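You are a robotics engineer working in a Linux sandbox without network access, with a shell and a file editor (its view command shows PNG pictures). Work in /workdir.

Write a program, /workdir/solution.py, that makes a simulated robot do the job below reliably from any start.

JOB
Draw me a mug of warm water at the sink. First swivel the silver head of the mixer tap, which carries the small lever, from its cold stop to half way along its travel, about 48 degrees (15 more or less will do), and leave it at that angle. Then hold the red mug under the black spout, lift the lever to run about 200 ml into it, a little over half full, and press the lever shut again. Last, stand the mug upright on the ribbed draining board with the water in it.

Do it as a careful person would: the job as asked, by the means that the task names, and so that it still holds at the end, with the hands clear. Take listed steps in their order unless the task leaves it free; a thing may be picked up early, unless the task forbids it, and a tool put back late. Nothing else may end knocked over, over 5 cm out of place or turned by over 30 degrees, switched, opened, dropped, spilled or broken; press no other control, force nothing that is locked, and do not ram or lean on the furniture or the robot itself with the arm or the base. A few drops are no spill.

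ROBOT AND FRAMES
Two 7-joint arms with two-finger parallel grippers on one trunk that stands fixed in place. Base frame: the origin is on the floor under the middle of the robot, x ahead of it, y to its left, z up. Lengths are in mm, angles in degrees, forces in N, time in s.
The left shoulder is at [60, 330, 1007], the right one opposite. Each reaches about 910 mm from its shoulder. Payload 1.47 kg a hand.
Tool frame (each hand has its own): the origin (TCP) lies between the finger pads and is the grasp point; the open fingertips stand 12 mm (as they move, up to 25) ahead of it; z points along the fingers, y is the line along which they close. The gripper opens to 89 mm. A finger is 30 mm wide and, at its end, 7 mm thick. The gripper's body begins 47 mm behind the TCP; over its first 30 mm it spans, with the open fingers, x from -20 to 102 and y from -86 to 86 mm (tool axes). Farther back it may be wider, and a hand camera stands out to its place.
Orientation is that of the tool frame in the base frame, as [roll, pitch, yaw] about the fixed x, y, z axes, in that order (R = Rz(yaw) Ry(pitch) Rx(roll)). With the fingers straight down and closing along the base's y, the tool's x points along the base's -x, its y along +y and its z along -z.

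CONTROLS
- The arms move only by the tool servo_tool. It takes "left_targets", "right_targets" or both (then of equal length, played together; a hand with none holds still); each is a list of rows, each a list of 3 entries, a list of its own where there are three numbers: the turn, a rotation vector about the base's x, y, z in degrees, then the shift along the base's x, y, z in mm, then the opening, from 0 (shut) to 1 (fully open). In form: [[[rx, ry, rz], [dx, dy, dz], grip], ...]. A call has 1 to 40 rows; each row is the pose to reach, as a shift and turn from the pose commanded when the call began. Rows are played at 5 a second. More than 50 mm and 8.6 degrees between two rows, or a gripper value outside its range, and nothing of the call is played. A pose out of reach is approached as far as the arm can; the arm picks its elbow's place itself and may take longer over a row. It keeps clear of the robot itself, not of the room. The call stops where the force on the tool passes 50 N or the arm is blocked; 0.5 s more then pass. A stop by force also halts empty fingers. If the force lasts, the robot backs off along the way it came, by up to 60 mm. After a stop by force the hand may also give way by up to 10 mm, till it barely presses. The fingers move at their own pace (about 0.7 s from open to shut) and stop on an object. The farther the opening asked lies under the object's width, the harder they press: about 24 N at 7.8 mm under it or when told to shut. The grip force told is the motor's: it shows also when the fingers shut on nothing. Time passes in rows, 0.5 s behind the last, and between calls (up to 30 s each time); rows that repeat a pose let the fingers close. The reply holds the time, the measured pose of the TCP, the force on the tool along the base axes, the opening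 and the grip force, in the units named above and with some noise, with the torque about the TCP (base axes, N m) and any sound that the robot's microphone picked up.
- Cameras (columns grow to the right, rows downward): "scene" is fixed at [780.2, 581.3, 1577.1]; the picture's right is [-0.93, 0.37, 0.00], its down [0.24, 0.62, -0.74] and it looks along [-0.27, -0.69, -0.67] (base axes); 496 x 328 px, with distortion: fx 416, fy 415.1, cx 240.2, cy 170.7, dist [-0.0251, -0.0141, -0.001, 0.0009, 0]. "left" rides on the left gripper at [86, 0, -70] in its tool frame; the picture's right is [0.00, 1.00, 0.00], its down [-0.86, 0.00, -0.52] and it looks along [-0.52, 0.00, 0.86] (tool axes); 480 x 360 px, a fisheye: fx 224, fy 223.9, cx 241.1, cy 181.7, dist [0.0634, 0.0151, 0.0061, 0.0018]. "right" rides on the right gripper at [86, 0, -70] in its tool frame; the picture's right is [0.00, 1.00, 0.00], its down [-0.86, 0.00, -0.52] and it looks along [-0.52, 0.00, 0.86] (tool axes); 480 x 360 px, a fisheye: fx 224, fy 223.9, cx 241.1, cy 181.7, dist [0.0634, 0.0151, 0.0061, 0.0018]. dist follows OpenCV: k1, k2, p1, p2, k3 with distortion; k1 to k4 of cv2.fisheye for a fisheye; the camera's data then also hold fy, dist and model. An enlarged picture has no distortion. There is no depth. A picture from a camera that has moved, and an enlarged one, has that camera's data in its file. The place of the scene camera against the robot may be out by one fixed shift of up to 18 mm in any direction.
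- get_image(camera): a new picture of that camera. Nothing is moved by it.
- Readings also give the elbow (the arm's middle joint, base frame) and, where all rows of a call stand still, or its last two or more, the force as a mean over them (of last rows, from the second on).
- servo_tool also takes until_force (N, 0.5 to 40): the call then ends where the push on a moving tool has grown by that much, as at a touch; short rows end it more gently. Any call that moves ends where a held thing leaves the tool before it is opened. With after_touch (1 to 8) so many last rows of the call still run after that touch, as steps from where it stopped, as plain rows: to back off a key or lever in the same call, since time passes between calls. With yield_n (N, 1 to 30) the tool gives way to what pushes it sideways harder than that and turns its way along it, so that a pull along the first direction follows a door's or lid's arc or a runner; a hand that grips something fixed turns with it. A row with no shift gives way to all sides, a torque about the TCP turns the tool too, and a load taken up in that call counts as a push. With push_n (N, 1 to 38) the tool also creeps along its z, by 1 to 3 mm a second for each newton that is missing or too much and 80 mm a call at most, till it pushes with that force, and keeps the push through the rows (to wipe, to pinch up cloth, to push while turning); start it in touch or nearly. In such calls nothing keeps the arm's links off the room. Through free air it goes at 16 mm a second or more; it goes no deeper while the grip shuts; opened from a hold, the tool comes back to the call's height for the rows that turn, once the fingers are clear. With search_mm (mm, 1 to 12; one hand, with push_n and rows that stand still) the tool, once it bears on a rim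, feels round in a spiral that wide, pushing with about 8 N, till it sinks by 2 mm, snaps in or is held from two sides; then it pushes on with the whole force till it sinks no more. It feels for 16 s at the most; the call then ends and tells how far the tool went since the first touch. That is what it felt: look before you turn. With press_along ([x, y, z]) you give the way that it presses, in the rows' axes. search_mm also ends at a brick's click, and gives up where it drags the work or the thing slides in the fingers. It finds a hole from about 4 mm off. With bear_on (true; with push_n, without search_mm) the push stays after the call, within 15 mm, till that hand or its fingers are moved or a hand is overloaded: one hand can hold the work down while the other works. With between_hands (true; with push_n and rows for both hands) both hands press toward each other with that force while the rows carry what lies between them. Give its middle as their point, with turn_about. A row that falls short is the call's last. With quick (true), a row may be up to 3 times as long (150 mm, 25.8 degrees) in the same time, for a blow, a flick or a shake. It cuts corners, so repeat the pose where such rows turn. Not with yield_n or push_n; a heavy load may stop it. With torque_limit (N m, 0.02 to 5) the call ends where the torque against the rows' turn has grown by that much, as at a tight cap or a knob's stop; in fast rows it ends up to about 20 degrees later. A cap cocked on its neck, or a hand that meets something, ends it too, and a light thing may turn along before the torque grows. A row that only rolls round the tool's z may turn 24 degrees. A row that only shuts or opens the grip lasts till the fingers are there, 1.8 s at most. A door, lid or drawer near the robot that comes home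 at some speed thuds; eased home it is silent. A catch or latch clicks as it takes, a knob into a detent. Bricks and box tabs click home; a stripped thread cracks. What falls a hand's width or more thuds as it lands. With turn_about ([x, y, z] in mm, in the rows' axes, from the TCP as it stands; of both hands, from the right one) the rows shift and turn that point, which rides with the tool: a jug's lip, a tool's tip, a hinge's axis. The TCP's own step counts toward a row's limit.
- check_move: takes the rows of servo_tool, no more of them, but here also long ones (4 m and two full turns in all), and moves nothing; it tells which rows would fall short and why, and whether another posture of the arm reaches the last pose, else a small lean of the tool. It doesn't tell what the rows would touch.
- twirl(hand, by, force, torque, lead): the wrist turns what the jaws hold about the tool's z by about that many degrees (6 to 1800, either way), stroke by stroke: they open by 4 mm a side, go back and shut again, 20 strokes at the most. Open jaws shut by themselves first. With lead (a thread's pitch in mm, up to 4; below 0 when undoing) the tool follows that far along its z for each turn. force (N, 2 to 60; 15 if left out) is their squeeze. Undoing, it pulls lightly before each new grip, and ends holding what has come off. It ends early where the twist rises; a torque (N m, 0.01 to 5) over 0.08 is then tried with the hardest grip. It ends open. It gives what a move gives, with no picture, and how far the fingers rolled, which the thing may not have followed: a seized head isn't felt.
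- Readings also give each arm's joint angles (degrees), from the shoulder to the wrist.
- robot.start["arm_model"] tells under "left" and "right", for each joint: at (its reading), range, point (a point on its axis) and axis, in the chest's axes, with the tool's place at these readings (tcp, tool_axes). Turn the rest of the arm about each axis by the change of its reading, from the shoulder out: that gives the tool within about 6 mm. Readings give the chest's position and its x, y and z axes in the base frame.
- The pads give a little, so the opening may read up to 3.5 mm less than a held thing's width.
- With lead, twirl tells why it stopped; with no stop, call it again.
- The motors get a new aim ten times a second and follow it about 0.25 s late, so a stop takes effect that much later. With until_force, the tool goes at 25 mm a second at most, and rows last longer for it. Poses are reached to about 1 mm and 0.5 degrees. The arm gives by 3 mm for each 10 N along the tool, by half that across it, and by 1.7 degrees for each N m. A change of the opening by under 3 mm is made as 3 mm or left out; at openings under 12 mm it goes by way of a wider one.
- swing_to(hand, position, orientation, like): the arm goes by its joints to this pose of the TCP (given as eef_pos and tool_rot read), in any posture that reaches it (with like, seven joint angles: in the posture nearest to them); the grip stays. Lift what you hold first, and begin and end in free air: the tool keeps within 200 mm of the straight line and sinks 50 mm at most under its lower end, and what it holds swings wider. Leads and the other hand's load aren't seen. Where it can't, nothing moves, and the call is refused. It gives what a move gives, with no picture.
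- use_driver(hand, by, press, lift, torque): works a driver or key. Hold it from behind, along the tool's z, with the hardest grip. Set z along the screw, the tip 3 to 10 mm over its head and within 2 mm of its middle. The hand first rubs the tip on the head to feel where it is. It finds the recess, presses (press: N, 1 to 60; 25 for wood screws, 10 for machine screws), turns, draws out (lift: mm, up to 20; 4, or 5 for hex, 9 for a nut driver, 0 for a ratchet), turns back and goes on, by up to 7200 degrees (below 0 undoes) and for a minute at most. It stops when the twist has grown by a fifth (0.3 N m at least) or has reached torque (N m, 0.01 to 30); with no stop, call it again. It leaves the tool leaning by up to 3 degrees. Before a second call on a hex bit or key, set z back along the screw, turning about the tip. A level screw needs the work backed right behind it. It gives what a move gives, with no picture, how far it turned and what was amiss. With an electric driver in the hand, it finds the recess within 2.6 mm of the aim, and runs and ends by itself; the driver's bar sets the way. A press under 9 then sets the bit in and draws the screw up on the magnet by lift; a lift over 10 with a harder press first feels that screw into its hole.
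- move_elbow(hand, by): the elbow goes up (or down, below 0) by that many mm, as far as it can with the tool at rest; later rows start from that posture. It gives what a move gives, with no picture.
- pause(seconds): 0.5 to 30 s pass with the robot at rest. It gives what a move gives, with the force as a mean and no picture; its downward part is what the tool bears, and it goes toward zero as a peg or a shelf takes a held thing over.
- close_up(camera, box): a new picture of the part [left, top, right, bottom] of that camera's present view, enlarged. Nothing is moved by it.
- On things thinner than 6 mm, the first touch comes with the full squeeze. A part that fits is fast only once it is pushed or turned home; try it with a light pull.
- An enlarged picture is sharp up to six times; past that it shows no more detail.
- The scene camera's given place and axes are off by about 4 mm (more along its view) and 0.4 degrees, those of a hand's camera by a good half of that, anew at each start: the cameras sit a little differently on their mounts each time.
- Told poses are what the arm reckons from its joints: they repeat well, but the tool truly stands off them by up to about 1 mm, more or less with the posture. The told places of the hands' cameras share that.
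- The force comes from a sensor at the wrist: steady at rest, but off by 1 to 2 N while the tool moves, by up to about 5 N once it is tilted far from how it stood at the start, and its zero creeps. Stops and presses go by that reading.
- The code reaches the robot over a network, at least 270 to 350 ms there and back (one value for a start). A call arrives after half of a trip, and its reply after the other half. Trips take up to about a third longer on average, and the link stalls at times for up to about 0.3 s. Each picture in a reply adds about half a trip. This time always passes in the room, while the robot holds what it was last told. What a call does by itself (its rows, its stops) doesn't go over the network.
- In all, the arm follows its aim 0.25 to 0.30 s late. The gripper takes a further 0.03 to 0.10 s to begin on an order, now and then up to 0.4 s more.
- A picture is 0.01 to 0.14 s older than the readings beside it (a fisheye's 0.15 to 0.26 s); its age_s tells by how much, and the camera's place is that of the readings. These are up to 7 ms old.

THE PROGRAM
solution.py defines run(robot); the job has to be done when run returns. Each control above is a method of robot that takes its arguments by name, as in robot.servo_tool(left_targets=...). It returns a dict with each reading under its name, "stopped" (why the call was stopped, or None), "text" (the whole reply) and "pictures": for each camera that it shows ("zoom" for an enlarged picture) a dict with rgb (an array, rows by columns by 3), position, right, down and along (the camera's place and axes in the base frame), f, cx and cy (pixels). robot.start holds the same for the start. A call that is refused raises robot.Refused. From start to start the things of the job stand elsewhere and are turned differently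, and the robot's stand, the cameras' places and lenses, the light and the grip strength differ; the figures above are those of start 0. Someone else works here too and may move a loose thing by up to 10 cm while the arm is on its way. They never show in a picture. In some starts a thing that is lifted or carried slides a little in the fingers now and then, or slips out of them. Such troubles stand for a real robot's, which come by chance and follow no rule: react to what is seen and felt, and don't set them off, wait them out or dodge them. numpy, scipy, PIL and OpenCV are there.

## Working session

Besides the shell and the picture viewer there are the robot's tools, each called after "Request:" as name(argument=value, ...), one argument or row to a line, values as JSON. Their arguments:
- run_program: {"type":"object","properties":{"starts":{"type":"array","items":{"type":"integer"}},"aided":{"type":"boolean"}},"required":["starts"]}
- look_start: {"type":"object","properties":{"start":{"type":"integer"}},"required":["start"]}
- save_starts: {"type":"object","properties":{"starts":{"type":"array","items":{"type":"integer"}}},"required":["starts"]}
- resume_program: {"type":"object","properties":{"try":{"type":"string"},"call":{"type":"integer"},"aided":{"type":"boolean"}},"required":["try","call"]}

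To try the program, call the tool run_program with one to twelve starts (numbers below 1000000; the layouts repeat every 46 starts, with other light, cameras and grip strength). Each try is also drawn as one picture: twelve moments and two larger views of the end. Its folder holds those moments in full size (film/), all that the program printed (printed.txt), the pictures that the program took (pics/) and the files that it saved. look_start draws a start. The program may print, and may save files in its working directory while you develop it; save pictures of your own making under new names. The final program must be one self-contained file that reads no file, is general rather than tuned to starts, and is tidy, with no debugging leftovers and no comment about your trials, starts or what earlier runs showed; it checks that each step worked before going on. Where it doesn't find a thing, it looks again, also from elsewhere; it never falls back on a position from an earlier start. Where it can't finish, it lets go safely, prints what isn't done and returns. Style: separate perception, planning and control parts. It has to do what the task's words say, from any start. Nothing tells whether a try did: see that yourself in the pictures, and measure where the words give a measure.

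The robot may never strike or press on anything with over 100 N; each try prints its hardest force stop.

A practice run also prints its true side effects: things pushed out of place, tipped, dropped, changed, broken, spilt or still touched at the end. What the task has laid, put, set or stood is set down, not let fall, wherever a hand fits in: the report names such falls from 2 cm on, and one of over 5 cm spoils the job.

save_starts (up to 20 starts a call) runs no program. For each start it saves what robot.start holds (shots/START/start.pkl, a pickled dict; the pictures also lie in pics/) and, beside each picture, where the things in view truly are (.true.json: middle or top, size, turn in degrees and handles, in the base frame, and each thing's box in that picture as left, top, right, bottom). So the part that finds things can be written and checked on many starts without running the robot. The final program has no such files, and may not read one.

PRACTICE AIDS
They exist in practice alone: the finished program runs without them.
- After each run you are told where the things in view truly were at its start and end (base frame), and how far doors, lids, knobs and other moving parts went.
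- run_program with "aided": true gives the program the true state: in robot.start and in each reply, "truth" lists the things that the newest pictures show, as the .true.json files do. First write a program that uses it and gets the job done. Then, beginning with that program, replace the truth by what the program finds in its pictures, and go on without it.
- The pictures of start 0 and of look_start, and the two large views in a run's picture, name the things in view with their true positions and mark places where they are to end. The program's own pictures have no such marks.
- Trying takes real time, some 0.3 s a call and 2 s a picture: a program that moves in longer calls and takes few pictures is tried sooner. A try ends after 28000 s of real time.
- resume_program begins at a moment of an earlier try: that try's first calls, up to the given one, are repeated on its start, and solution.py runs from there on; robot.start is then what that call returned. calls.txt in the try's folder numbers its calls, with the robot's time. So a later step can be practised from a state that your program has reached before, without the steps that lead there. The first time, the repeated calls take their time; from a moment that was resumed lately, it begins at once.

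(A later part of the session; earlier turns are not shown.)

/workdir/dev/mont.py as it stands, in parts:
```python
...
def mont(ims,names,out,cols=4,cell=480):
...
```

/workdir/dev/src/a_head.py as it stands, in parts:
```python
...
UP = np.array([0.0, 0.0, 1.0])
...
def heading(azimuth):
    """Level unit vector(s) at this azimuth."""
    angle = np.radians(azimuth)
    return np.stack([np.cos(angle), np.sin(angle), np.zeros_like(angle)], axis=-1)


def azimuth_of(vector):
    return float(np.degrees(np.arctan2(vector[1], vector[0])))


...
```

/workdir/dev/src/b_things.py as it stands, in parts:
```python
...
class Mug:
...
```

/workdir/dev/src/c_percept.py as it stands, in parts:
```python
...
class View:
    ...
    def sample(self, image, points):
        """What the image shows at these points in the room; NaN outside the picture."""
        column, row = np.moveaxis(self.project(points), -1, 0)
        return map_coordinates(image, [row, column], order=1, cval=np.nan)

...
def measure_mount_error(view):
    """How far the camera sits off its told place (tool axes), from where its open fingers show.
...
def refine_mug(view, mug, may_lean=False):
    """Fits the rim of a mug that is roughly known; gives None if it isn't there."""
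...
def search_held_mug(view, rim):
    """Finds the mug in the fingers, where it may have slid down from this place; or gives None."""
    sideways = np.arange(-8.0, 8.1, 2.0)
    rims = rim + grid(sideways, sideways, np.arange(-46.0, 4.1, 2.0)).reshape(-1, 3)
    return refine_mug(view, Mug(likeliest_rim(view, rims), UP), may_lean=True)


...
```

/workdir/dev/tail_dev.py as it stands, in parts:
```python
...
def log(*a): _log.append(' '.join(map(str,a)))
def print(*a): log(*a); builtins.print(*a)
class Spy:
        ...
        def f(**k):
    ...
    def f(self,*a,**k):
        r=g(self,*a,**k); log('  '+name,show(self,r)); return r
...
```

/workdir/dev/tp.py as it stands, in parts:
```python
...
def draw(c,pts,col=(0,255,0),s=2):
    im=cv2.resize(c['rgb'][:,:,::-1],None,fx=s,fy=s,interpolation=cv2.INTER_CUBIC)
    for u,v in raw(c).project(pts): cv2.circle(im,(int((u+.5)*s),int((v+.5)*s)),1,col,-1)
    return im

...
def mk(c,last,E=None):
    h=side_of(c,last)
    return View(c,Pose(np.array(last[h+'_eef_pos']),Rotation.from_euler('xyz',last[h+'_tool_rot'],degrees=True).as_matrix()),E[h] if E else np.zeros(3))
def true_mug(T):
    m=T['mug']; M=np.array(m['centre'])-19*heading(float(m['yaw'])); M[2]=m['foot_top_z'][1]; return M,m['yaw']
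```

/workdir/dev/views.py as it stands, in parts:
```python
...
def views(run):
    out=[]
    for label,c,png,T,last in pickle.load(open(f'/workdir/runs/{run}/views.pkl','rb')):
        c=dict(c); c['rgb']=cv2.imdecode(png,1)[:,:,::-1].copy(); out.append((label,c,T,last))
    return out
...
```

```bash
cd /workdir/dev; cat views.py tp.py mont.py; python - <<'EOF'
from views import views
for s in (24,13,21):
    print(s,[v[0] for v in views('015_start%d'%s)])
EOF
```

```text
import pickle,cv2,numpy as np,sys,glob
from mont import mont
def views(run):
    out=[]
    for label,c,png,T,last in pickle.load(open(f'/workdir/runs/{run}/views.pkl','rb')):
        c=dict(c); c['rgb']=cv2.imdecode(png,1)[:,:,::-1].copy(); out.append((label,c,T,last))
    return out
if __name__=='__main__':
    cols,cell=int(sys.argv[1]),int(sys.argv[2]); runs=sys.argv[3].split(','); labels=sys.argv[4:]
    ims=[];names=[]
    for r in runs:
      for g in sorted(glob.glob('/workdir/runs/'+r+'*')):
        g=g.split('/')[-1]; V=views(g)
        for l in labels:
            for v in V:
                if v[0]==l: ims.append(v[1]['rgb'][:,:,::-1]); names.append(g[4:].replace('start','')+' '+l)
    mont(ims,names,'/workdir/view/a.png',cols,cell)
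import importlib.util,sys,glob,time
src=''.join(open(f).read() for f in sorted(glob.glob('/workdir/dev/src/*.py')))
open('/workdir/dev/sol_build.py','w').write(src)
from sol_build import *
import sol_build as S
from views import views
from mont import mont
np.set_printoptions(suppress=True,linewidth=200,precision=2)
def draw(c,pts,col=(0,255,0),s=2):
    im=cv2.resize(c['rgb'][:,:,::-1],None,fx=s,fy=s,interpolation=cv2.INTER_CUBIC)
    for u,v in raw(c).project(pts): cv2.circle(im,(int((u+.5)*s),int((v+.5)*s)),1,col,-1)
    return im

def raw(c): return View(c,Pose(np.zeros(3),np.eye(3)),np.zeros(3))
def side_of(c,last): return min(('left','right'),key=lambda h:np.linalg.norm(np.array(last[h+'_eef_pos'])-c['position']))
def mk(c,last,E=None):
    h=side_of(c,last)
    return View(c,Pose(np.array(last[h+'_eef_pos']),Rotation.from_euler('xyz',last[h+'_tool_rot'],degrees=True).as_matrix()),E[h] if E else np.zeros(3))
def true_mug(T):
    m=T['mug']; M=np.array(m['centre'])-19*heading(float(m['yaw'])); M[2]=m['foot_top_z'][1]; return M,m['yaw']
import sys,cv2,numpy as np,os
def mont(ims,names,out,cols=4,cell=480):
    cs=[]
    for im,n in zip(ims,names):
        s=cell/max(im.shape[:2]); im=cv2.resize(im,None,fx=s,fy=s,interpolation=cv2.INTER_AREA if s<1 else cv2.INTER_CUBIC)
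        cs.append((im,n))
    H=max(c.shape[0] for c,_ in cs); o=[]
    for im,n in cs:
        c=np.zeros((H,cell,3),np.uint8); c[:im.shape[0],:im.shape[1]]=im[:H,:cell]; cv2.putText(c,n,(5,18),0,0.55,(0,255,255),2); o.append(c)
    while len(o)%cols: o.append(o[0]*0)
    cv2.imwrite(out,np.vstack([np.hstack(o[i:i+cols]) for i in range(0,len(o),cols)]))
if __name__=='__main__':
    cols,cell=int(sys.argv[1]),int(sys.argv[2]); fs=sys.argv[3:]
    mont([cv2.imread(f) for f in fs],[os.path.basename(f)[:-4] for f in fs],'/workdir/view/a.png',cols,cell)
24 ['3l', '5l', '7l', '8lz', '10l', '18l', '19lz', '21l', '22lz', '25l', '26lz', '28l', '29lz', '32l', '36l', '42l', '43lz', '47r', '48rz', '50r', '51rz', '54r', '58r', '61r', '63r', '69r', '78r', '89r', '91r', '96r', '97rz']
13 ['3l', '5l', '7l', '8lz', '10l', '18l', '19lz', '21l', '22lz', '24l', '25lz', '28l', '32l', '38l', '39lz', '43r', '44rz', '46r', '47rz', '50r', '54r', '59r', '60rz', '64l', '65lz', '69r', '70rz', '72r', '73rz', '76r', '80r', '83r', '85r', '91r', '105r', '107r', '112r', '113rz']
21 ['3l', '5l', '7l', '8lz', '10l', '18l', '19lz', '21l', '22lz', '24l', '25lz', '28l', '32l', '38l', '39lz', '43r', '44rz', '46r', '47rz', '50r', '54r', '57r', '59r', '65r', '79r', '81r', '86r', '87rz']
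```

```bash
cd /workdir/dev; python - <<'EOF'
from tp import *
ims=[];names=[]
for s,ls in ((24,('69r','78r','89r','97rz')),(13,('91r','105r','107r','113rz')),(21,('65r','79r','81r','87rz'))):
    V={v[0]:v for v in views('015_start%d'%s)}
    for l in ls:
        im=V[l][1]['rgb'][:,:,::-1]
        if not l.endswith('z'): im=im[60:300,120:360]
        ims.append(im); names.append(f'{s} {l}')
mont(ims,names,'/workdir/view/a.png',4,450)
EOF
```

```text
(no output)
```

View /workdir/view/a.png

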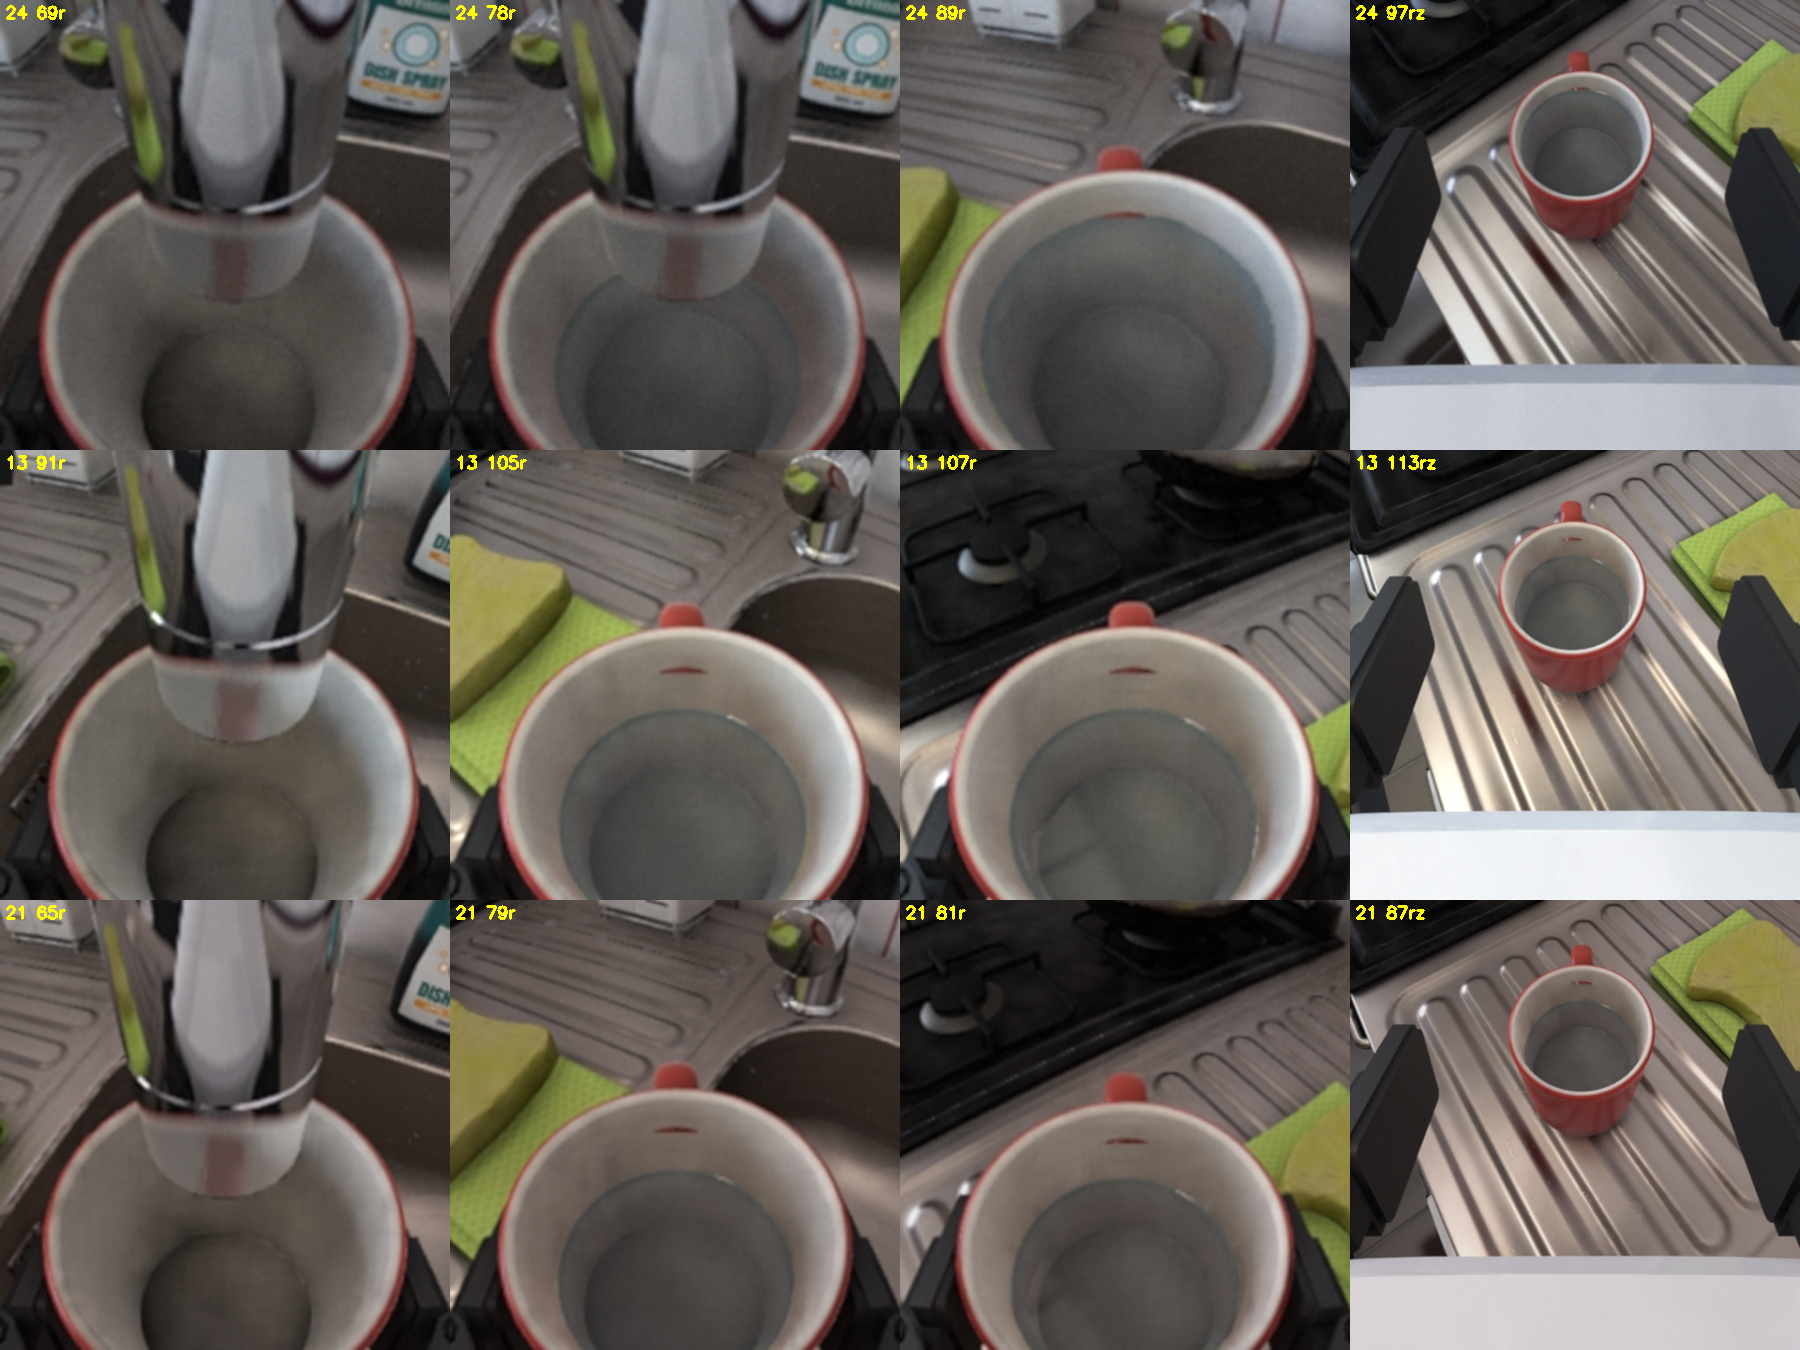

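```bash
cd /workdir/dev; cat > t_level.py <<'EOF'
from tp import *
import re,os
def mount(run):
    # right mount error from first open right view
    for l,c,T,last in views(run):
        if l.endswith('r') and last['right_finger_gap']>88.4:
            e=measure_mount_error(mk(c,last))
            if e is not None: return e
    return np.zeros(3)
def chan(c):
    rgb=cv2.GaussianBlur(c['rgb'].astype(np.float32),(0,0),0.8)
    return np.log(rgb[...,0]+8)
if __name__=='__main__':
  ims=[];names=[]
  for run in sys.argv[1:]:
    V=views(run); E={'right':mount(run),'left':np.zeros(3)}
    l,c,T,last=V[-1]; v=mk(c,last,E)
    M,_=true_mug(T); mug=refine_mug(v,Mug(M,UP))
    img=chan(c); az=azimuth_of(mug.rim-v.position)
    sp=heading(az+np.linspace(-100,100,61))
    best=[]
    for r in np.arange(32,38.1,0.25):
        ds=np.arange(10,70,0.25)
        P=mug.rim+r*sp[None]-ds[:,None,None]*UP
        a=v.sample(img,P+0.8*UP+0.3*sp)-v.sample(img,P-0.8*UP-0.3*sp)
        s=np.nanmean(a,axis=1); best.append((s.max(),r,ds[s.argmax()]))
    s,r,d=max(best)
    print(run,'r',r,'below rim',d,'score %.3f'%s,mug.rim-M, open(f'/workdir/runs/{run}/printed.txt').read().count('holds'),re.findall(r'holds (\d+)',open(f'/workdir/runs/{run}/printed.txt').read()))
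    ims.append(draw(c,mug.rim+r*sp-d*UP,s=2)); names.append(run)
  mont(ims[:6],names,'/workdir/view/a.png',3,640)
EOF
python t_level.py $(cd ../runs; ls -d 015_* 011_*)
```

```text
011_start1 r 34.75 below rim 36.25 score 0.182 [0.2  0.84 1.36] 1 ['185']
011_start10 r 34.75 below rim 37.0 score 0.162 [1.76 1.88 1.95] 1 ['193']
011_start11 r 35.0 below rim 36.5 score 0.169 [2.29 0.03 1.19] 1 ['192']
011_start12 r 35.25 below rim 38.25 score 0.136 [1.17 0.56 0.57] 1 ['190']
011_start2 r 34.75 below rim 36.25 score 0.168 [0.24 0.56 1.37] 1 ['195']
011_start3 r 34.75 below rim 36.75 score 0.173 [0.62 1.08 1.11] 1 ['191']
011_start4 r 35.0 below rim 38.0 score 0.128 [1.6  0.15 0.09] 1 ['197']
011_start5 r 34.5 below rim 35.25 score 0.155 [0.97 0.8  1.21] 1 ['196']
011_start6 r 35.0 below rim 37.75 score 0.154 [0.88 0.62 0.89] 1 ['207']
011_start7 r 35.0 below rim 37.5 score 0.152 [ 0.93 -0.22 -0.7 ] 1 ['198']
011_start8 r 34.75 below rim 36.0 score 0.145 [0.65 0.8  0.61] 1 ['191']
011_start9 r 34.75 below rim 37.75 score 0.153 [0.66 1.67 1.43] 1 ['201']
015_start13 r 34.5 below rim 33.0 score 0.139 [1.39 1.08 1.69] 1 ['227']
015_start14 r 35.0 below rim 37.25 score 0.173 [ 1.44  0.12 -0.1 ] 1 ['193']
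015_start15 r 35.0 below rim 35.5 score 0.164 [ 1.1  -0.3   0.36] 1 ['223']
015_start16 r 35.0 below rim 36.25 score 0.152 [0.86 0.1  1.14] 1 ['211']
015_start17 r 35.0 below rim 41.5 score 0.168 [ 0.3   0.27 -1.29] 1 ['202']
015_start18 r 34.75 below rim 36.25 score 0.138 [0.83 1.72 1.96] 1 ['203']
015_start19 r 35.25 below rim 32.25 score 0.183 [0.69 0.12 0.22] 1 ['224']
015_start20 r 35.25 below rim 35.5 score 0.152 [0.94 0.19 0.75] 1 ['197']
015_start21 r 35.25 below rim 37.25 score 0.142 [0.57 1.18 0.11] 1 ['193']
015_start23 r 34.75 below rim 34.75 score 0.172 [1.26 0.08 0.14] 1 ['207']
015_start24 r 35.25 below rim 15.25 score 0.184 [0.13 0.4  0.28] 2 ['165', '236']
015_start25 r 35.0 below rim 32.0 score 0.181 [1.4  1.17 2.25] 1 ['203']
```

```bash
cd /workdir/dev; cat > t_level2.py <<'EOF'
from t_level import *
def events(run):
    ev=[]
    for l in open(f'/workdir/runs/{run}/log.txt'):
        m=re.match(r'\s+#(\d+) (\w+) (\w) t([\d.]+)',l)
        if m: ev.append([m[2]+m[3],float(m[4]),None,int(m[1])])
        m=re.match(r'\s+weigh_water (-?\d+)',l)
        if m: ev[-1][2]=float(m[1])
    return ev
def level(v,img,mug,r=35.0):
    az=azimuth_of(mug.rim-v.position)
    sp=heading(az+np.linspace(-90,90,61))
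    ds=np.arange(6,88,0.25)
    cen=mug.rim-ds[:,None]*mug.axis
    P=cen[:,None]+r*sp[None]
    a=v.sample(img,P+1.0*UP+0.4*sp)-v.sample(img,P-1.0*UP-0.4*sp)
    s=np.nanmedian(a,axis=1); return ds[s.argmax()],s.max()
if __name__=='__main__':
  for run in sys.argv[1:]:
    V=views(run); E={'right':mount(run),'left':np.zeros(3)}
    ev=events(run); idx=[i for i,e in enumerate(ev) if e[2] is not None]; i0=j=idx[0]
    while ev[j][2] is not None: j+=1
    R=np.array([[e[1],e[2]] for e in ev[i0:j]]); flow=np.polyfit(*R.T,1)[0]; dur=ev[j][1]-ev[i0-1][1]
    out=[]
    for l,c,T,last in V:
        if l.endswith('r') and int(l[:-1])>ev[j][3] and last['right_finger_gap']<85:
            v=mk(c,last,E); mug=search_held_mug(v,v.tool.position+v.tool.axes@[31,0,-5])
            d,s=level(v,chan(c),mug); out.append('%.1f(%.2f) lean %.1f'%(d,s,mug.lean))
            if len(out)==1: d0=d
    print(run,'flow %.1f dur %.1f timed %.0f weighed %.0f seen %.0f'%(flow,dur,flow*dur,ev[j+2][2],(89-d0)*3.848),out)
EOF
python t_level2.py $(cd ../runs; ls -d 015_* 011_*)
```

```text
011_start1 flow 20.2 dur 9.5 timed 192 weighed 185 seen 205 ['35.8(0.23) lean 1.9', '37.2(0.25) lean 0.4']
011_start10 flow 20.7 dur 9.1 timed 188 weighed 193 seen 194 ['38.5(0.19) lean 1.6', '37.5(0.22) lean 0.1']
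011_start11 flow 19.7 dur 10.0 timed 197 weighed 192 seen 205 ['35.8(0.20) lean 1.4', '36.0(0.21) lean 1.0']
011_start12 flow 21.0 dur 9.2 timed 193 weighed 190 seen 204 ['36.0(0.21) lean 1.8', '37.8(0.21) lean 0.6']
011_start2 flow 21.8 dur 9.1 timed 199 weighed 195 seen 207 ['35.2(0.22) lean 1.8', '36.8(0.23) lean 0.8']
011_start3 flow 21.6 dur 8.9 timed 192 weighed 191 seen 202 ['36.5(0.24) lean 2.1', '37.5(0.24) lean 0.9']
011_start4 flow 19.0 dur 9.9 timed 188 weighed 197 seen 200 ['37.0(0.14) lean 1.9', '38.0(0.19) lean 0.6']
011_start5 flow 22.2 dur 8.9 timed 197 weighed 196 seen 206 ['35.5(0.21) lean 1.6', '36.8(0.21) lean 1.2']
011_start6 flow 22.2 dur 8.4 timed 187 weighed 207 seen 201 ['36.8(0.22) lean 1.2', '37.2(0.24) lean 0.6']
011_start7 flow 18.6 dur 10.6 timed 197 weighed 198 seen 202 ['36.5(0.19) lean 1.6', '35.2(0.21) lean 0.8']
011_start8 flow 21.2 dur 9.2 timed 195 weighed 191 seen 204 ['36.0(0.19) lean 1.4', '35.8(0.23) lean 0.9']
011_start9 flow 21.5 dur 9.0 timed 194 weighed 201 seen 201 ['36.8(0.18) lean 1.4', '38.2(0.22) lean 0.3']
015_start13 flow 19.3 dur 9.9 timed 191 weighed 227 seen 215 ['33.2(0.17) lean 2.3', '34.0(0.20) lean 1.3']
015_start14 flow 22.6 dur 8.9 timed 201 weighed 193 seen 205 ['35.8(0.19) lean 2.2', '36.2(0.24) lean 1.5']
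015_start15 flow 20.6 dur 9.8 timed 202 weighed 223 seen 208 ['35.0(0.21) lean 2.1', '34.5(0.23) lean 1.1']
015_start16 flow 20.1 dur 9.9 timed 199 weighed 211 seen 209 ['34.8(0.20) lean 1.6', '35.8(0.22) lean 0.8']
015_start17 flow 21.6 dur 8.2 timed 177 weighed 202 seen 188 ['40.2(0.21) lean 1.6', '40.0(0.24) lean 1.1']
015_start18 flow 20.1 dur 9.5 timed 191 weighed 203 seen 206 ['35.5(0.17) lean 1.7', '37.0(0.21) lean 0.3']
015_start19 flow 20.8 dur 9.6 timed 200 weighed 224 seen 223 ['31.0(0.27) lean 1.8', '30.8(0.27) lean 0.8']
015_start20 flow 22.1 dur 8.8 timed 194 weighed 197 seen 213 ['33.8(0.21) lean 1.4', '34.0(0.23) lean 0.8']
015_start21 flow 21.3 dur 9.5 timed 202 weighed 193 seen 207 ['35.2(0.19) lean 2.2', '34.5(0.20) lean 1.6']
015_start23 flow 20.9 dur 9.2 timed 192 weighed 207 seen 209 ['34.8(0.18) lean 1.7', '35.0(0.23) lean 1.0']
015_start24 flow 22.2 dur 8.8 timed 196 weighed 165 seen 199 ['37.2(0.09) lean 0.5', '13.5(0.27) lean 2.2', '14.2(0.27) lean 0.3']
015_start25 flow 19.6 dur 10.8 timed 212 weighed 203 seen 222 ['31.2(0.22) lean 1.6', '32.2(0.25) lean 0.7']
```

```bash
cd /workdir/runs; for s in 13 14; do echo "== $s"; awk '/#4[0-9] |#39 /{p=1} p' 015_start$s/log.txt | cut -c1-150 | sed -e 's/ q \[.*\]//' | awk '/weigh_water/{exit} {print}'; done
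```

```text
== 13
  #40 swing l t67.9 [480.0, 499.4, 1250.2] F [-0.1, -0.2, 0.3] gap 88.8  
  #41 swing r t70.7 [312.1, 101.7, 1200.0] F [-0.1, 0.0, 0.6] gap 88.8  
  #42 swing r t74.6 [338.4, 148.8, 1039.6] F [0.8, -0.3, 0.7] gap 88.8  
  #43 pic right [48.2, 0.0, 0.0] ('mug', [368.0, 201.0], [860.0, 955.0], 60.0, 0)
  spot_mug (array([369.7, 201.9, 954.4]), 59)
  #45 servo r t77.5 [333.7, 139.7, 950.5] F [0.5, -0.8, 1.1] gap 88.8  
  #46 pic right [48.2, 0.0, 0.0] ('mug', [368.0, 201.0], [860.0, 955.0], 60.0, 0)
  spot_mug (array([369.4, 202.3, 954.4]), None)
  #48 servo r t80.1 [339.7, 150.3, 945.9] F [0.9, -0.7, 0.6] gap 88.8  
  #49 servo r t83.4 [366.0, 197.1, 923.9] F [0.8, -0.3, 0.5] gap 88.8  
  #50 pic right [48.2, 0.0, 0.0] ('mug', [368.0, 201.0], [860.0, 955.0], 60.0, 0)
  #51 pause r t85.2 [366.0, 196.9, 924.3] F [0.69, -0.4, 0.51] gap 88.8  
  #52 servo r t87.2 [366.3, 196.8, 924.4] F [0.89, -0.57, 0.6] gap 76.9  
  #53 servo r t89.4 [365.8, 196.5, 966.6] F [0.6, -0.6, -2.2] gap 78.0  
  #54 pic right [48.2, 0.0, 0.0] ('mug', [368.0, 202.0], [874.0, 969.0], 60.0, 0)
  check_hold (np.False_, array([ 6.8, -0.4,  5.4]))
  #55 servo r t92.2 [366.2, 197.0, 952.1] F [0.5, -0.5, -0.4] gap 78.0 stopped in row 7 (right hand): the force on the 
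  #56 servo r t93.5 [366.2, 197.0, 952.1] F [0.52, -0.68, 0.47] gap 88.3  
  #57 servo r t96.0 [333.3, 140.2, 1039.8] F [0.6, -0.5, 0.4] gap 88.8  
  #58 servo r t97.4 [338.7, 148.3, 1039.2] F [0.5, -0.7, 0.4] gap 88.3  
  #59 pic right [48.2, 0.0, 0.0] ('mug', [368.0, 202.0], [860.0, 955.0], 60.0, 0)
  spot_mug (array([370. , 203.1, 954.4]), 60)
  #61 swing r t101.7 [311.8, 102.4, 1200.5] F [0.2, -0.6, 0.3] gap 88.3  
  #62 swing r t104.5 [370.7, -289.1, 1300.1] F [0.0, -0.2, 0.1] gap 88.3  
Trying again: the mug has slid in the fingers.
  #63 swing l t107.4 [318.4, 176.1, 1180.0] F [0.1, -0.1, 0.4] gap 88.8  
  #64 pic left [48.2, 0.0] ('mug', [368.0, 202.0], [860.0, 955.0], 60.0, 0)
  spot_mug (array([370.5, 203.5, 954.4]), 60)
  #66 swing l t111.5 [480.1, 498.6, 1250.6] F [0.0, 0.0, 0.3] gap 88.8  
  #67 swing r t114.5 [311.8, 101.1, 1200.8] F [0.2, -0.1, -0.1] gap 88.3  
  #68 swing r t117.7 [339.2, 149.2, 1039.4] F [1.0, -0.7, 0.7] gap 88.3  
  #69 pic right [48.2, 0.0, 0.0] ('mug', [368.0, 202.0], [860.0, 955.0], 60.0, 0)
  spot_mug (array([370.1, 203.1, 954.4]), 60)
  #71 servo r t120.6 [335.2, 140.7, 951.1] F [0.6, -0.6, 0.5] gap 88.3  
  #72 pic right [48.2, 0.0, 0.0] ('mug', [368.0, 202.0], [860.0, 955.0], 60.0, 0)
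  spot_mug (array([369.3, 203. , 954.4]), None)
  #74 servo r t123.2 [339.1, 150.3, 946.1] F [0.6, -0.7, 0.3] gap 88.3  
  #75 servo r t126.5 [367.0, 197.3, 924.1] F [0.8, -1.1, 0.3] gap 88.3  
  #76 pic right [48.2, 0.0, 0.0] ('mug', [368.0, 202.0], [860.0, 955.0], 60.0, 0)
  #77 pause r t128.4 [367.0, 197.1, 924.4] F [0.77, -0.96, 0.22] gap 88.3  
  #78 servo r t131.2 [367.1, 197.1, 924.5] F [0.62, -0.84, 0.2] gap 76.9  
  #79 servo r t132.9 [366.7, 197.1, 966.6] F [1.1, -0.7, -2.8] gap 76.9  
  #80 pic right [48.2, 0.0, 0.0] ('mug', [370.0, 202.0], [902.0, 997.0], 60.0, 0)
  check_hold (True, array([32.8, -0.5, -5.4]))
  #81 pause r t134.8 [366.7, 197.2, 966.8] F [1.11, -0.59, -2.86] gap 76.9  
  take_mug (3.08, 0.0)
  #82 servo r t138.8 [494.0, -45.0, 925.0] F [0.7, -0.3, -3.0] gap 77.1  
  #83 pic right [48.2, 0.0, 0.0] ('mug', [497.0, -42.0], [853.0, 951.0], 33.0, 1)
  check_hold (True, array([27.4, -0.5, -3.4]))
  #84 servo r t141.5 [539.0, -117.0, 930.5] F [0.4, -0.2, -3.0] gap 77.1  
  #85 pic right [48.2, 0.0, 0.0] ('mug', [543.0, -115.0], [859.0, 957.0], 24.0, 1)
  check_hold (True, array([27.7, -1. , -3.2]))
  #86 swing l t145.8 [519.8, 140.9, 1070.8] F [-0.3, -0.4, 0.4] gap 88.8  
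  #87 servo l t148.1 [647.8, -0.5, 1013.7] F [-0.1, 0.0, 0.6] gap 35.6  
  #88 servo l t151.1 [688.7, -9.6, 994.6] F [-0.2, -0.4, 0.3] gap 35.6  
  #89 servo l t152.6 [688.5, -9.7, 994.6] F [-0.31, -0.33, 0.35] gap 9.7  
  #90 pause r t154.4 [538.8, -116.5, 930.7] F [0.44, -0.44, -2.73] gap 77.1  
  #91 pic right [50.1, 0.0, 0.0] ('mug', [543.0, -115.0], [859.0, 957.0], 24.0, 1)
  check_hold (True, array([27.5, -0.3, -3.2]))
  #92 servo l t156.3 [679.2, -9.4, 994.1] F [7.3, -3.3, 0.1] gap 9.7  
  #93 pause r t157.6 [538.9, -116.5, 930.5] F [0.45, -0.41, -3.02] gap 77.1  
== 14
  #40 swing l t68.6 [480.3, 498.8, 1250.4] F [-0.1, 0.2, 0.1] gap 88.3  
  #41 swing r t71.3 [388.3, 45.9, 1199.7] F [0.5, 0.2, -0.2] gap 88.8  
  #42 swing r t75.3 [427.4, 91.0, 1040.4] F [1.3, 0.8, -0.8] gap 88.8  
  #43 pic right [48.2, 0.0, 0.0] ('mug', [466.0, 138.0], [860.0, 955.0], 48.0, 0)
  spot_mug (array([466.6, 138.8, 955.8]), 49)
  #45 servo r t78.1 [419.4, 85.0, 951.5] F [1.1, 0.4, -0.7] gap 88.8  
  #46 pic right [48.2, 0.0, 0.0] ('mug', [466.0, 138.0], [860.0, 955.0], 48.0, 0)
  spot_mug (array([466.9, 139.5, 955.8]), None)
  #48 servo r t80.8 [427.3, 93.7, 947.1] F [1.1, 0.4, -0.6] gap 88.8  
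  #49 servo r t84.0 [462.9, 134.3, 925.9] F [0.7, 0.6, -0.5] gap 88.8  
  #50 pic right [48.2, 0.0, 0.0] ('mug', [466.0, 138.0], [860.0, 955.0], 48.0, 0)
  #51 pause r t85.8 [463.0, 134.3, 925.5] F [0.84, 0.42, -0.63] gap 88.8  
  #52 servo r t88.2 [462.9, 134.5, 925.7] F [1.07, 0.49, -0.68] gap 77.3  
  #53 servo r t90.7 [463.0, 134.2, 971.1] F [1.2, 0.5, -3.7] gap 78.0  
  #54 pic right [48.2, 0.0, 0.0] ('mug', [466.0, 138.0], [864.0, 960.0], 50.0, 1)
  check_hold (np.False_, array([-8. , -0.4, 10.5]))
  #55 servo r t93.0 [462.9, 134.2, 966.2] F [1.7, 0.8, -2.3] gap 78.0 stopped in row 5 (right hand): the force on the t
  #56 servo r t94.3 [463.0, 134.2, 966.4] F [1.38, 0.71, -1.04] gap 88.3  
  #57 servo r t96.6 [419.9, 84.9, 1041.0] F [1.0, 1.1, -0.9] gap 88.3  
  #58 servo r t98.1 [427.3, 90.9, 1040.8] F [1.4, 0.5, -0.5] gap 88.3  
  #59 pic right [48.2, 0.0, 0.0] ('mug', [466.0, 137.0], [860.0, 955.0], 50.0, 0)
  spot_mug (array([466.7, 138.5, 955.8]), 50)
  #61 swing r t102.4 [388.8, 46.4, 1200.4] F [0.6, 0.4, -0.4] gap 88.3  
  #62 swing r t104.4 [369.7, -290.7, 1300.2] F [0.0, 0.3, -0.1] gap 88.3  
Trying again: the mug has slid in the fingers.
  #63 swing l t107.2 [418.9, 173.8, 1180.3] F [-0.4, 0.3, -0.1] gap 88.3  
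  #64 pic left [48.2, 0.0] ('mug', [466.0, 137.0], [860.0, 955.0], 50.0, 0)
  spot_mug (array([467.9, 137.3, 955.8]), 50)
  #66 swing l t110.5 [480.3, 500.8, 1249.8] F [-0.3, 0.1, -0.4] gap 88.3  
  #67 swing r t113.3 [389.2, 45.5, 1200.8] F [0.4, 0.3, 0.0] gap 88.3  
  #68 swing r t117.3 [426.7, 90.5, 1041.0] F [1.3, 0.7, -0.8] gap 88.3  
  #69 pic right [48.2, 0.0, 0.0] ('mug', [466.0, 137.0], [860.0, 955.0], 50.0, 0)
  spot_mug (array([466.7, 138.5, 955.8]), 50)
  #71 servo r t120.1 [419.9, 84.7, 951.9] F [1.5, 0.9, -0.9] gap 88.3  
  #72 pic right [48.2, 0.0, 0.0] ('mug', [466.0, 137.0], [860.0, 955.0], 50.0, 0)
  spot_mug (array([466.9, 139.3, 955.8]), None)
  #74 servo r t122.7 [427.5, 93.7, 947.3] F [1.0, 0.6, -0.5] gap 88.3  
  #75 servo r t125.9 [462.6, 134.9, 925.9] F [1.3, 0.4, -1.0] gap 88.3  
  #76 pic right [48.2, 0.0, 0.0] ('mug', [466.0, 137.0], [860.0, 955.0], 50.0, 0)
  #77 pause r t127.8 [462.6, 134.6, 925.9] F [1.13, 0.38, -0.98] gap 88.3  
  #78 servo r t129.6 [462.6, 134.5, 925.9] F [1.2, 0.37, -0.84] gap 77.3  
  #79 servo r t131.8 [462.4, 134.3, 972.1] F [1.3, 0.8, -3.9] gap 78.0  
  #80 pic right [48.2, 0.0, 0.0] ('mug', [463.0, 135.0], [872.0, 967.0], 49.0, 0)
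  check_hold (np.False_, array([-3.9, -0.1,  4.3]))
  #81 servo r t134.3 [463.1, 134.6, 960.2] F [1.5, 0.8, -1.7] gap 78.0 stopped in row 6 (right hand): the force on the 
  #82 servo r t135.6 [463.1, 134.6, 960.1] F [1.05, 0.83, -1.05] gap 88.3  
  #83 servo r t137.9 [420.4, 84.9, 1041.2] F [1.0, 0.7, -0.9] gap 88.3  
  #84 servo r t139.3 [426.4, 89.8, 1040.4] F [1.1, 0.6, -0.7] gap 88.3  
  #85 pic right [48.2, 0.0, 0.0] ('mug', [464.0, 136.0], [860.0, 955.0], 49.0, 0)
  spot_mug (array([464. , 136.3, 955.8]), 50)
  #87 swing r t143.7 [388.6, 46.4, 1200.7] F [-0.2, 0.5, -0.4] gap 88.3  
  #88 swing r t146.4 [370.1, -288.9, 1300.1] F [0.2, 0.2, 0.3] gap 88.3  
Trying again: the mug has slid in the fingers.
  #89 swing l t148.4 [418.0, 174.6, 1180.1] F [0.1, -0.1, 0.0] gap 88.3  
  #90 pic left [48.2, 0.0] ('mug', [464.0, 136.0], [860.0, 955.0], 49.0, 0)
  spot_mug (array([465.6, 134.6, 955.8]), 50)
  #92 swing l t151.8 [480.4, 501.0, 1251.0] F [-0.2, 0.1, -0.1] gap 88.3  
  #93 swing r t154.8 [388.7, 46.4, 1200.3] F [0.2, 0.3, -0.4] gap 88.3  
  #94 swing r t157.9 [424.8, 87.0, 1040.7] F [1.1, 0.6, -1.0] gap 88.3  
  #95 pic right [48.2, 0.0, 0.0] ('mug', [464.0, 136.0], [860.0, 955.0], 49.0, 0)
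  spot_mug (array([464.6, 135.8, 955.8]), 50)
  #97 servo r t160.8 [417.9, 82.0, 951.9] F [1.1, 0.6, -0.7] gap 88.3  
  #98 pic right [48.2, 0.0, 0.0] ('mug', [464.0, 136.0], [860.0, 955.0], 49.0, 0)
  spot_mug (array([464.4, 136.7, 955.8]), None)
  #100 servo r t163.5 [425.1, 90.8, 947.4] F [1.0, 0.5, -0.6] gap 88.3  
  #101 servo r t166.8 [460.3, 131.6, 925.7] F [1.3, 0.7, -0.6] gap 88.3  
  #102 pic right [48.2, 0.0, 0.0] ('mug', [464.0, 136.0], [860.0, 955.0], 49.0, 0)
  #103 pause r t168.6 [460.4, 131.5, 925.7] F [1.2, 0.62, -0.72] gap 88.3  
  #104 servo r t170.4 [460.3, 131.6, 925.8] F [1.12, 0.58, -0.67] gap 76.8  
  #105 servo r t172.1 [460.6, 130.6, 971.9] F [1.5, 0.7, -3.9] gap 76.8  
  #106 pic right [48.2, 0.0, 0.0] ('mug', [464.0, 135.0], [906.0, 1001.0], 49.0, 0)
  check_hold (True, array([29.1, -0.7, -5.2]))
  #107 pause r t173.9 [460.6, 130.7, 971.8] F [1.42, 0.75, -3.83] gap 76.8  
  take_mug (3.1100000000000003, 0.0)
  #108 servo r t177.8 [600.3, -43.6, 929.9] F [1.4, 0.7, -3.6] gap 76.8  
  #109 pic right [48.2, 0.0, 0.0] ('mug', [604.0, -41.0], [864.0, 959.0], 28.0, 0)
  check_hold (True, array([29.3, -0.8, -5.5]))
  #110 servo r t180.6 [641.0, -118.5, 930.0] F [1.1, 0.6, -3.6] gap 76.8  
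  #111 pic right [48.2, 0.0, 0.0] ('mug', [645.0, -116.0], [864.0, 959.0], 20.0, 0)
  check_hold (True, array([29.2, -0.5, -5.3]))
  #112 swing l t184.4 [618.6, 138.7, 1071.5] F [-0.1, 0.2, 0.1] gap 88.3  
  #113 servo l t186.7 [747.9, -2.6, 1014.7] F [-0.1, 0.2, 0.0] gap 36.5  
  #114 servo l t189.5 [788.8, -11.6, 996.2] F [0.2, 0.2, 0.1] gap 36.5  
  #115 servo l t191.0 [788.7, -11.4, 996.0] F [0.05, 0.23, 0.2] gap 10.1  
  #116 pause r t192.8 [640.8, -118.2, 929.9] F [1.33, 0.55, -3.76] gap 76.8  
  #117 pic right [49.2, 0.0, 0.0] ('mug', [645.0, -116.0], [864.0, 959.0], 20.0, 0)
  check_hold (True, array([29.3, -0.1, -5.2]))
  #118 servo l t194.8 [778.7, -11.0, 995.1] F [7.8, -2.8, 0.6] gap 9.6  
  #119 pause r t196.2 [641.0, -118.3, 929.6] F [1.31, 0.56, -4.01] gap 76.8  
```

```bash
cd /workdir/dev; python - <<'EOF'
from t_level2 import *
ims=[];names=[]
for run,ls in (('015_start24',('58r','61r','48rz')),('015_start13',('80r','83r','70rz')),('015_start21',('54r','57r','44rz'))):
    V=views(run); E={'right':mount(run),'left':np.zeros(3)}
    for l,c,T,last in V:
        if l in ls:
            v=mk(c,last,E)
            mug=search_held_mug(v,v.tool.position+v.tool.axes@[31,0,-5]) if l.endswith('r') else refine_mug(v,Mug(true_mug(T)[0],UP))
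            img=chan(c); az=azimuth_of(mug.rim-v.position); sp=heading(az+np.linspace(-90,90,61)); best=[]
            for r in np.arange(26,38.1,0.25):
                ds=np.arange(70,100,0.25)
                P=mug.rim+r*sp[None]-ds[:,None,None]*mug.axis
                a=v.sample(img,P+1*UP+0.5*sp)-v.sample(img,P-1*UP-0.5*sp)
                s=np.nanmean(a,axis=1); best.append((s.max(),r,ds[s.argmax()]))
            s,r,d=max(best); print(run,l,'r',r,'d',d,round(s,3),[b[2] for b in best if b[1]==35])
            im=draw(c,mug.rim+r*sp-d*mug.axis,s=3)
            ims.append(im[180:900,360:1080] if l.endswith('r') else im); names.append(run+l)
mont(ims,names,'/workdir/view/a.png',3,520)
EOF
```

```text
015_start24 48rz r 33.25 d 81.25 0.124 [np.float64(85.75)]
015_start24 58r r 31.25 d 75.75 0.08 [np.float64(86.0)]
015_start24 61r r 36.25 d 86.75 0.089 [np.float64(82.75)]
015_start13 70rz r 32.5 d 79.25 0.137 [np.float64(85.5)]
015_start13 80r r 32.25 d 79.25 0.11 [np.float64(87.5)]
015_start13 83r r 37.25 d 91.5 0.128 [np.float64(84.5)]
015_start21 44rz r 32.5 d 79.75 0.157 [np.float64(86.75)]
015_start21 54r r 33.75 d 84.25 0.116 [np.float64(88.25)]
015_start21 57r r 36.25 d 88.5 0.127 [np.float64(84.25)]
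```

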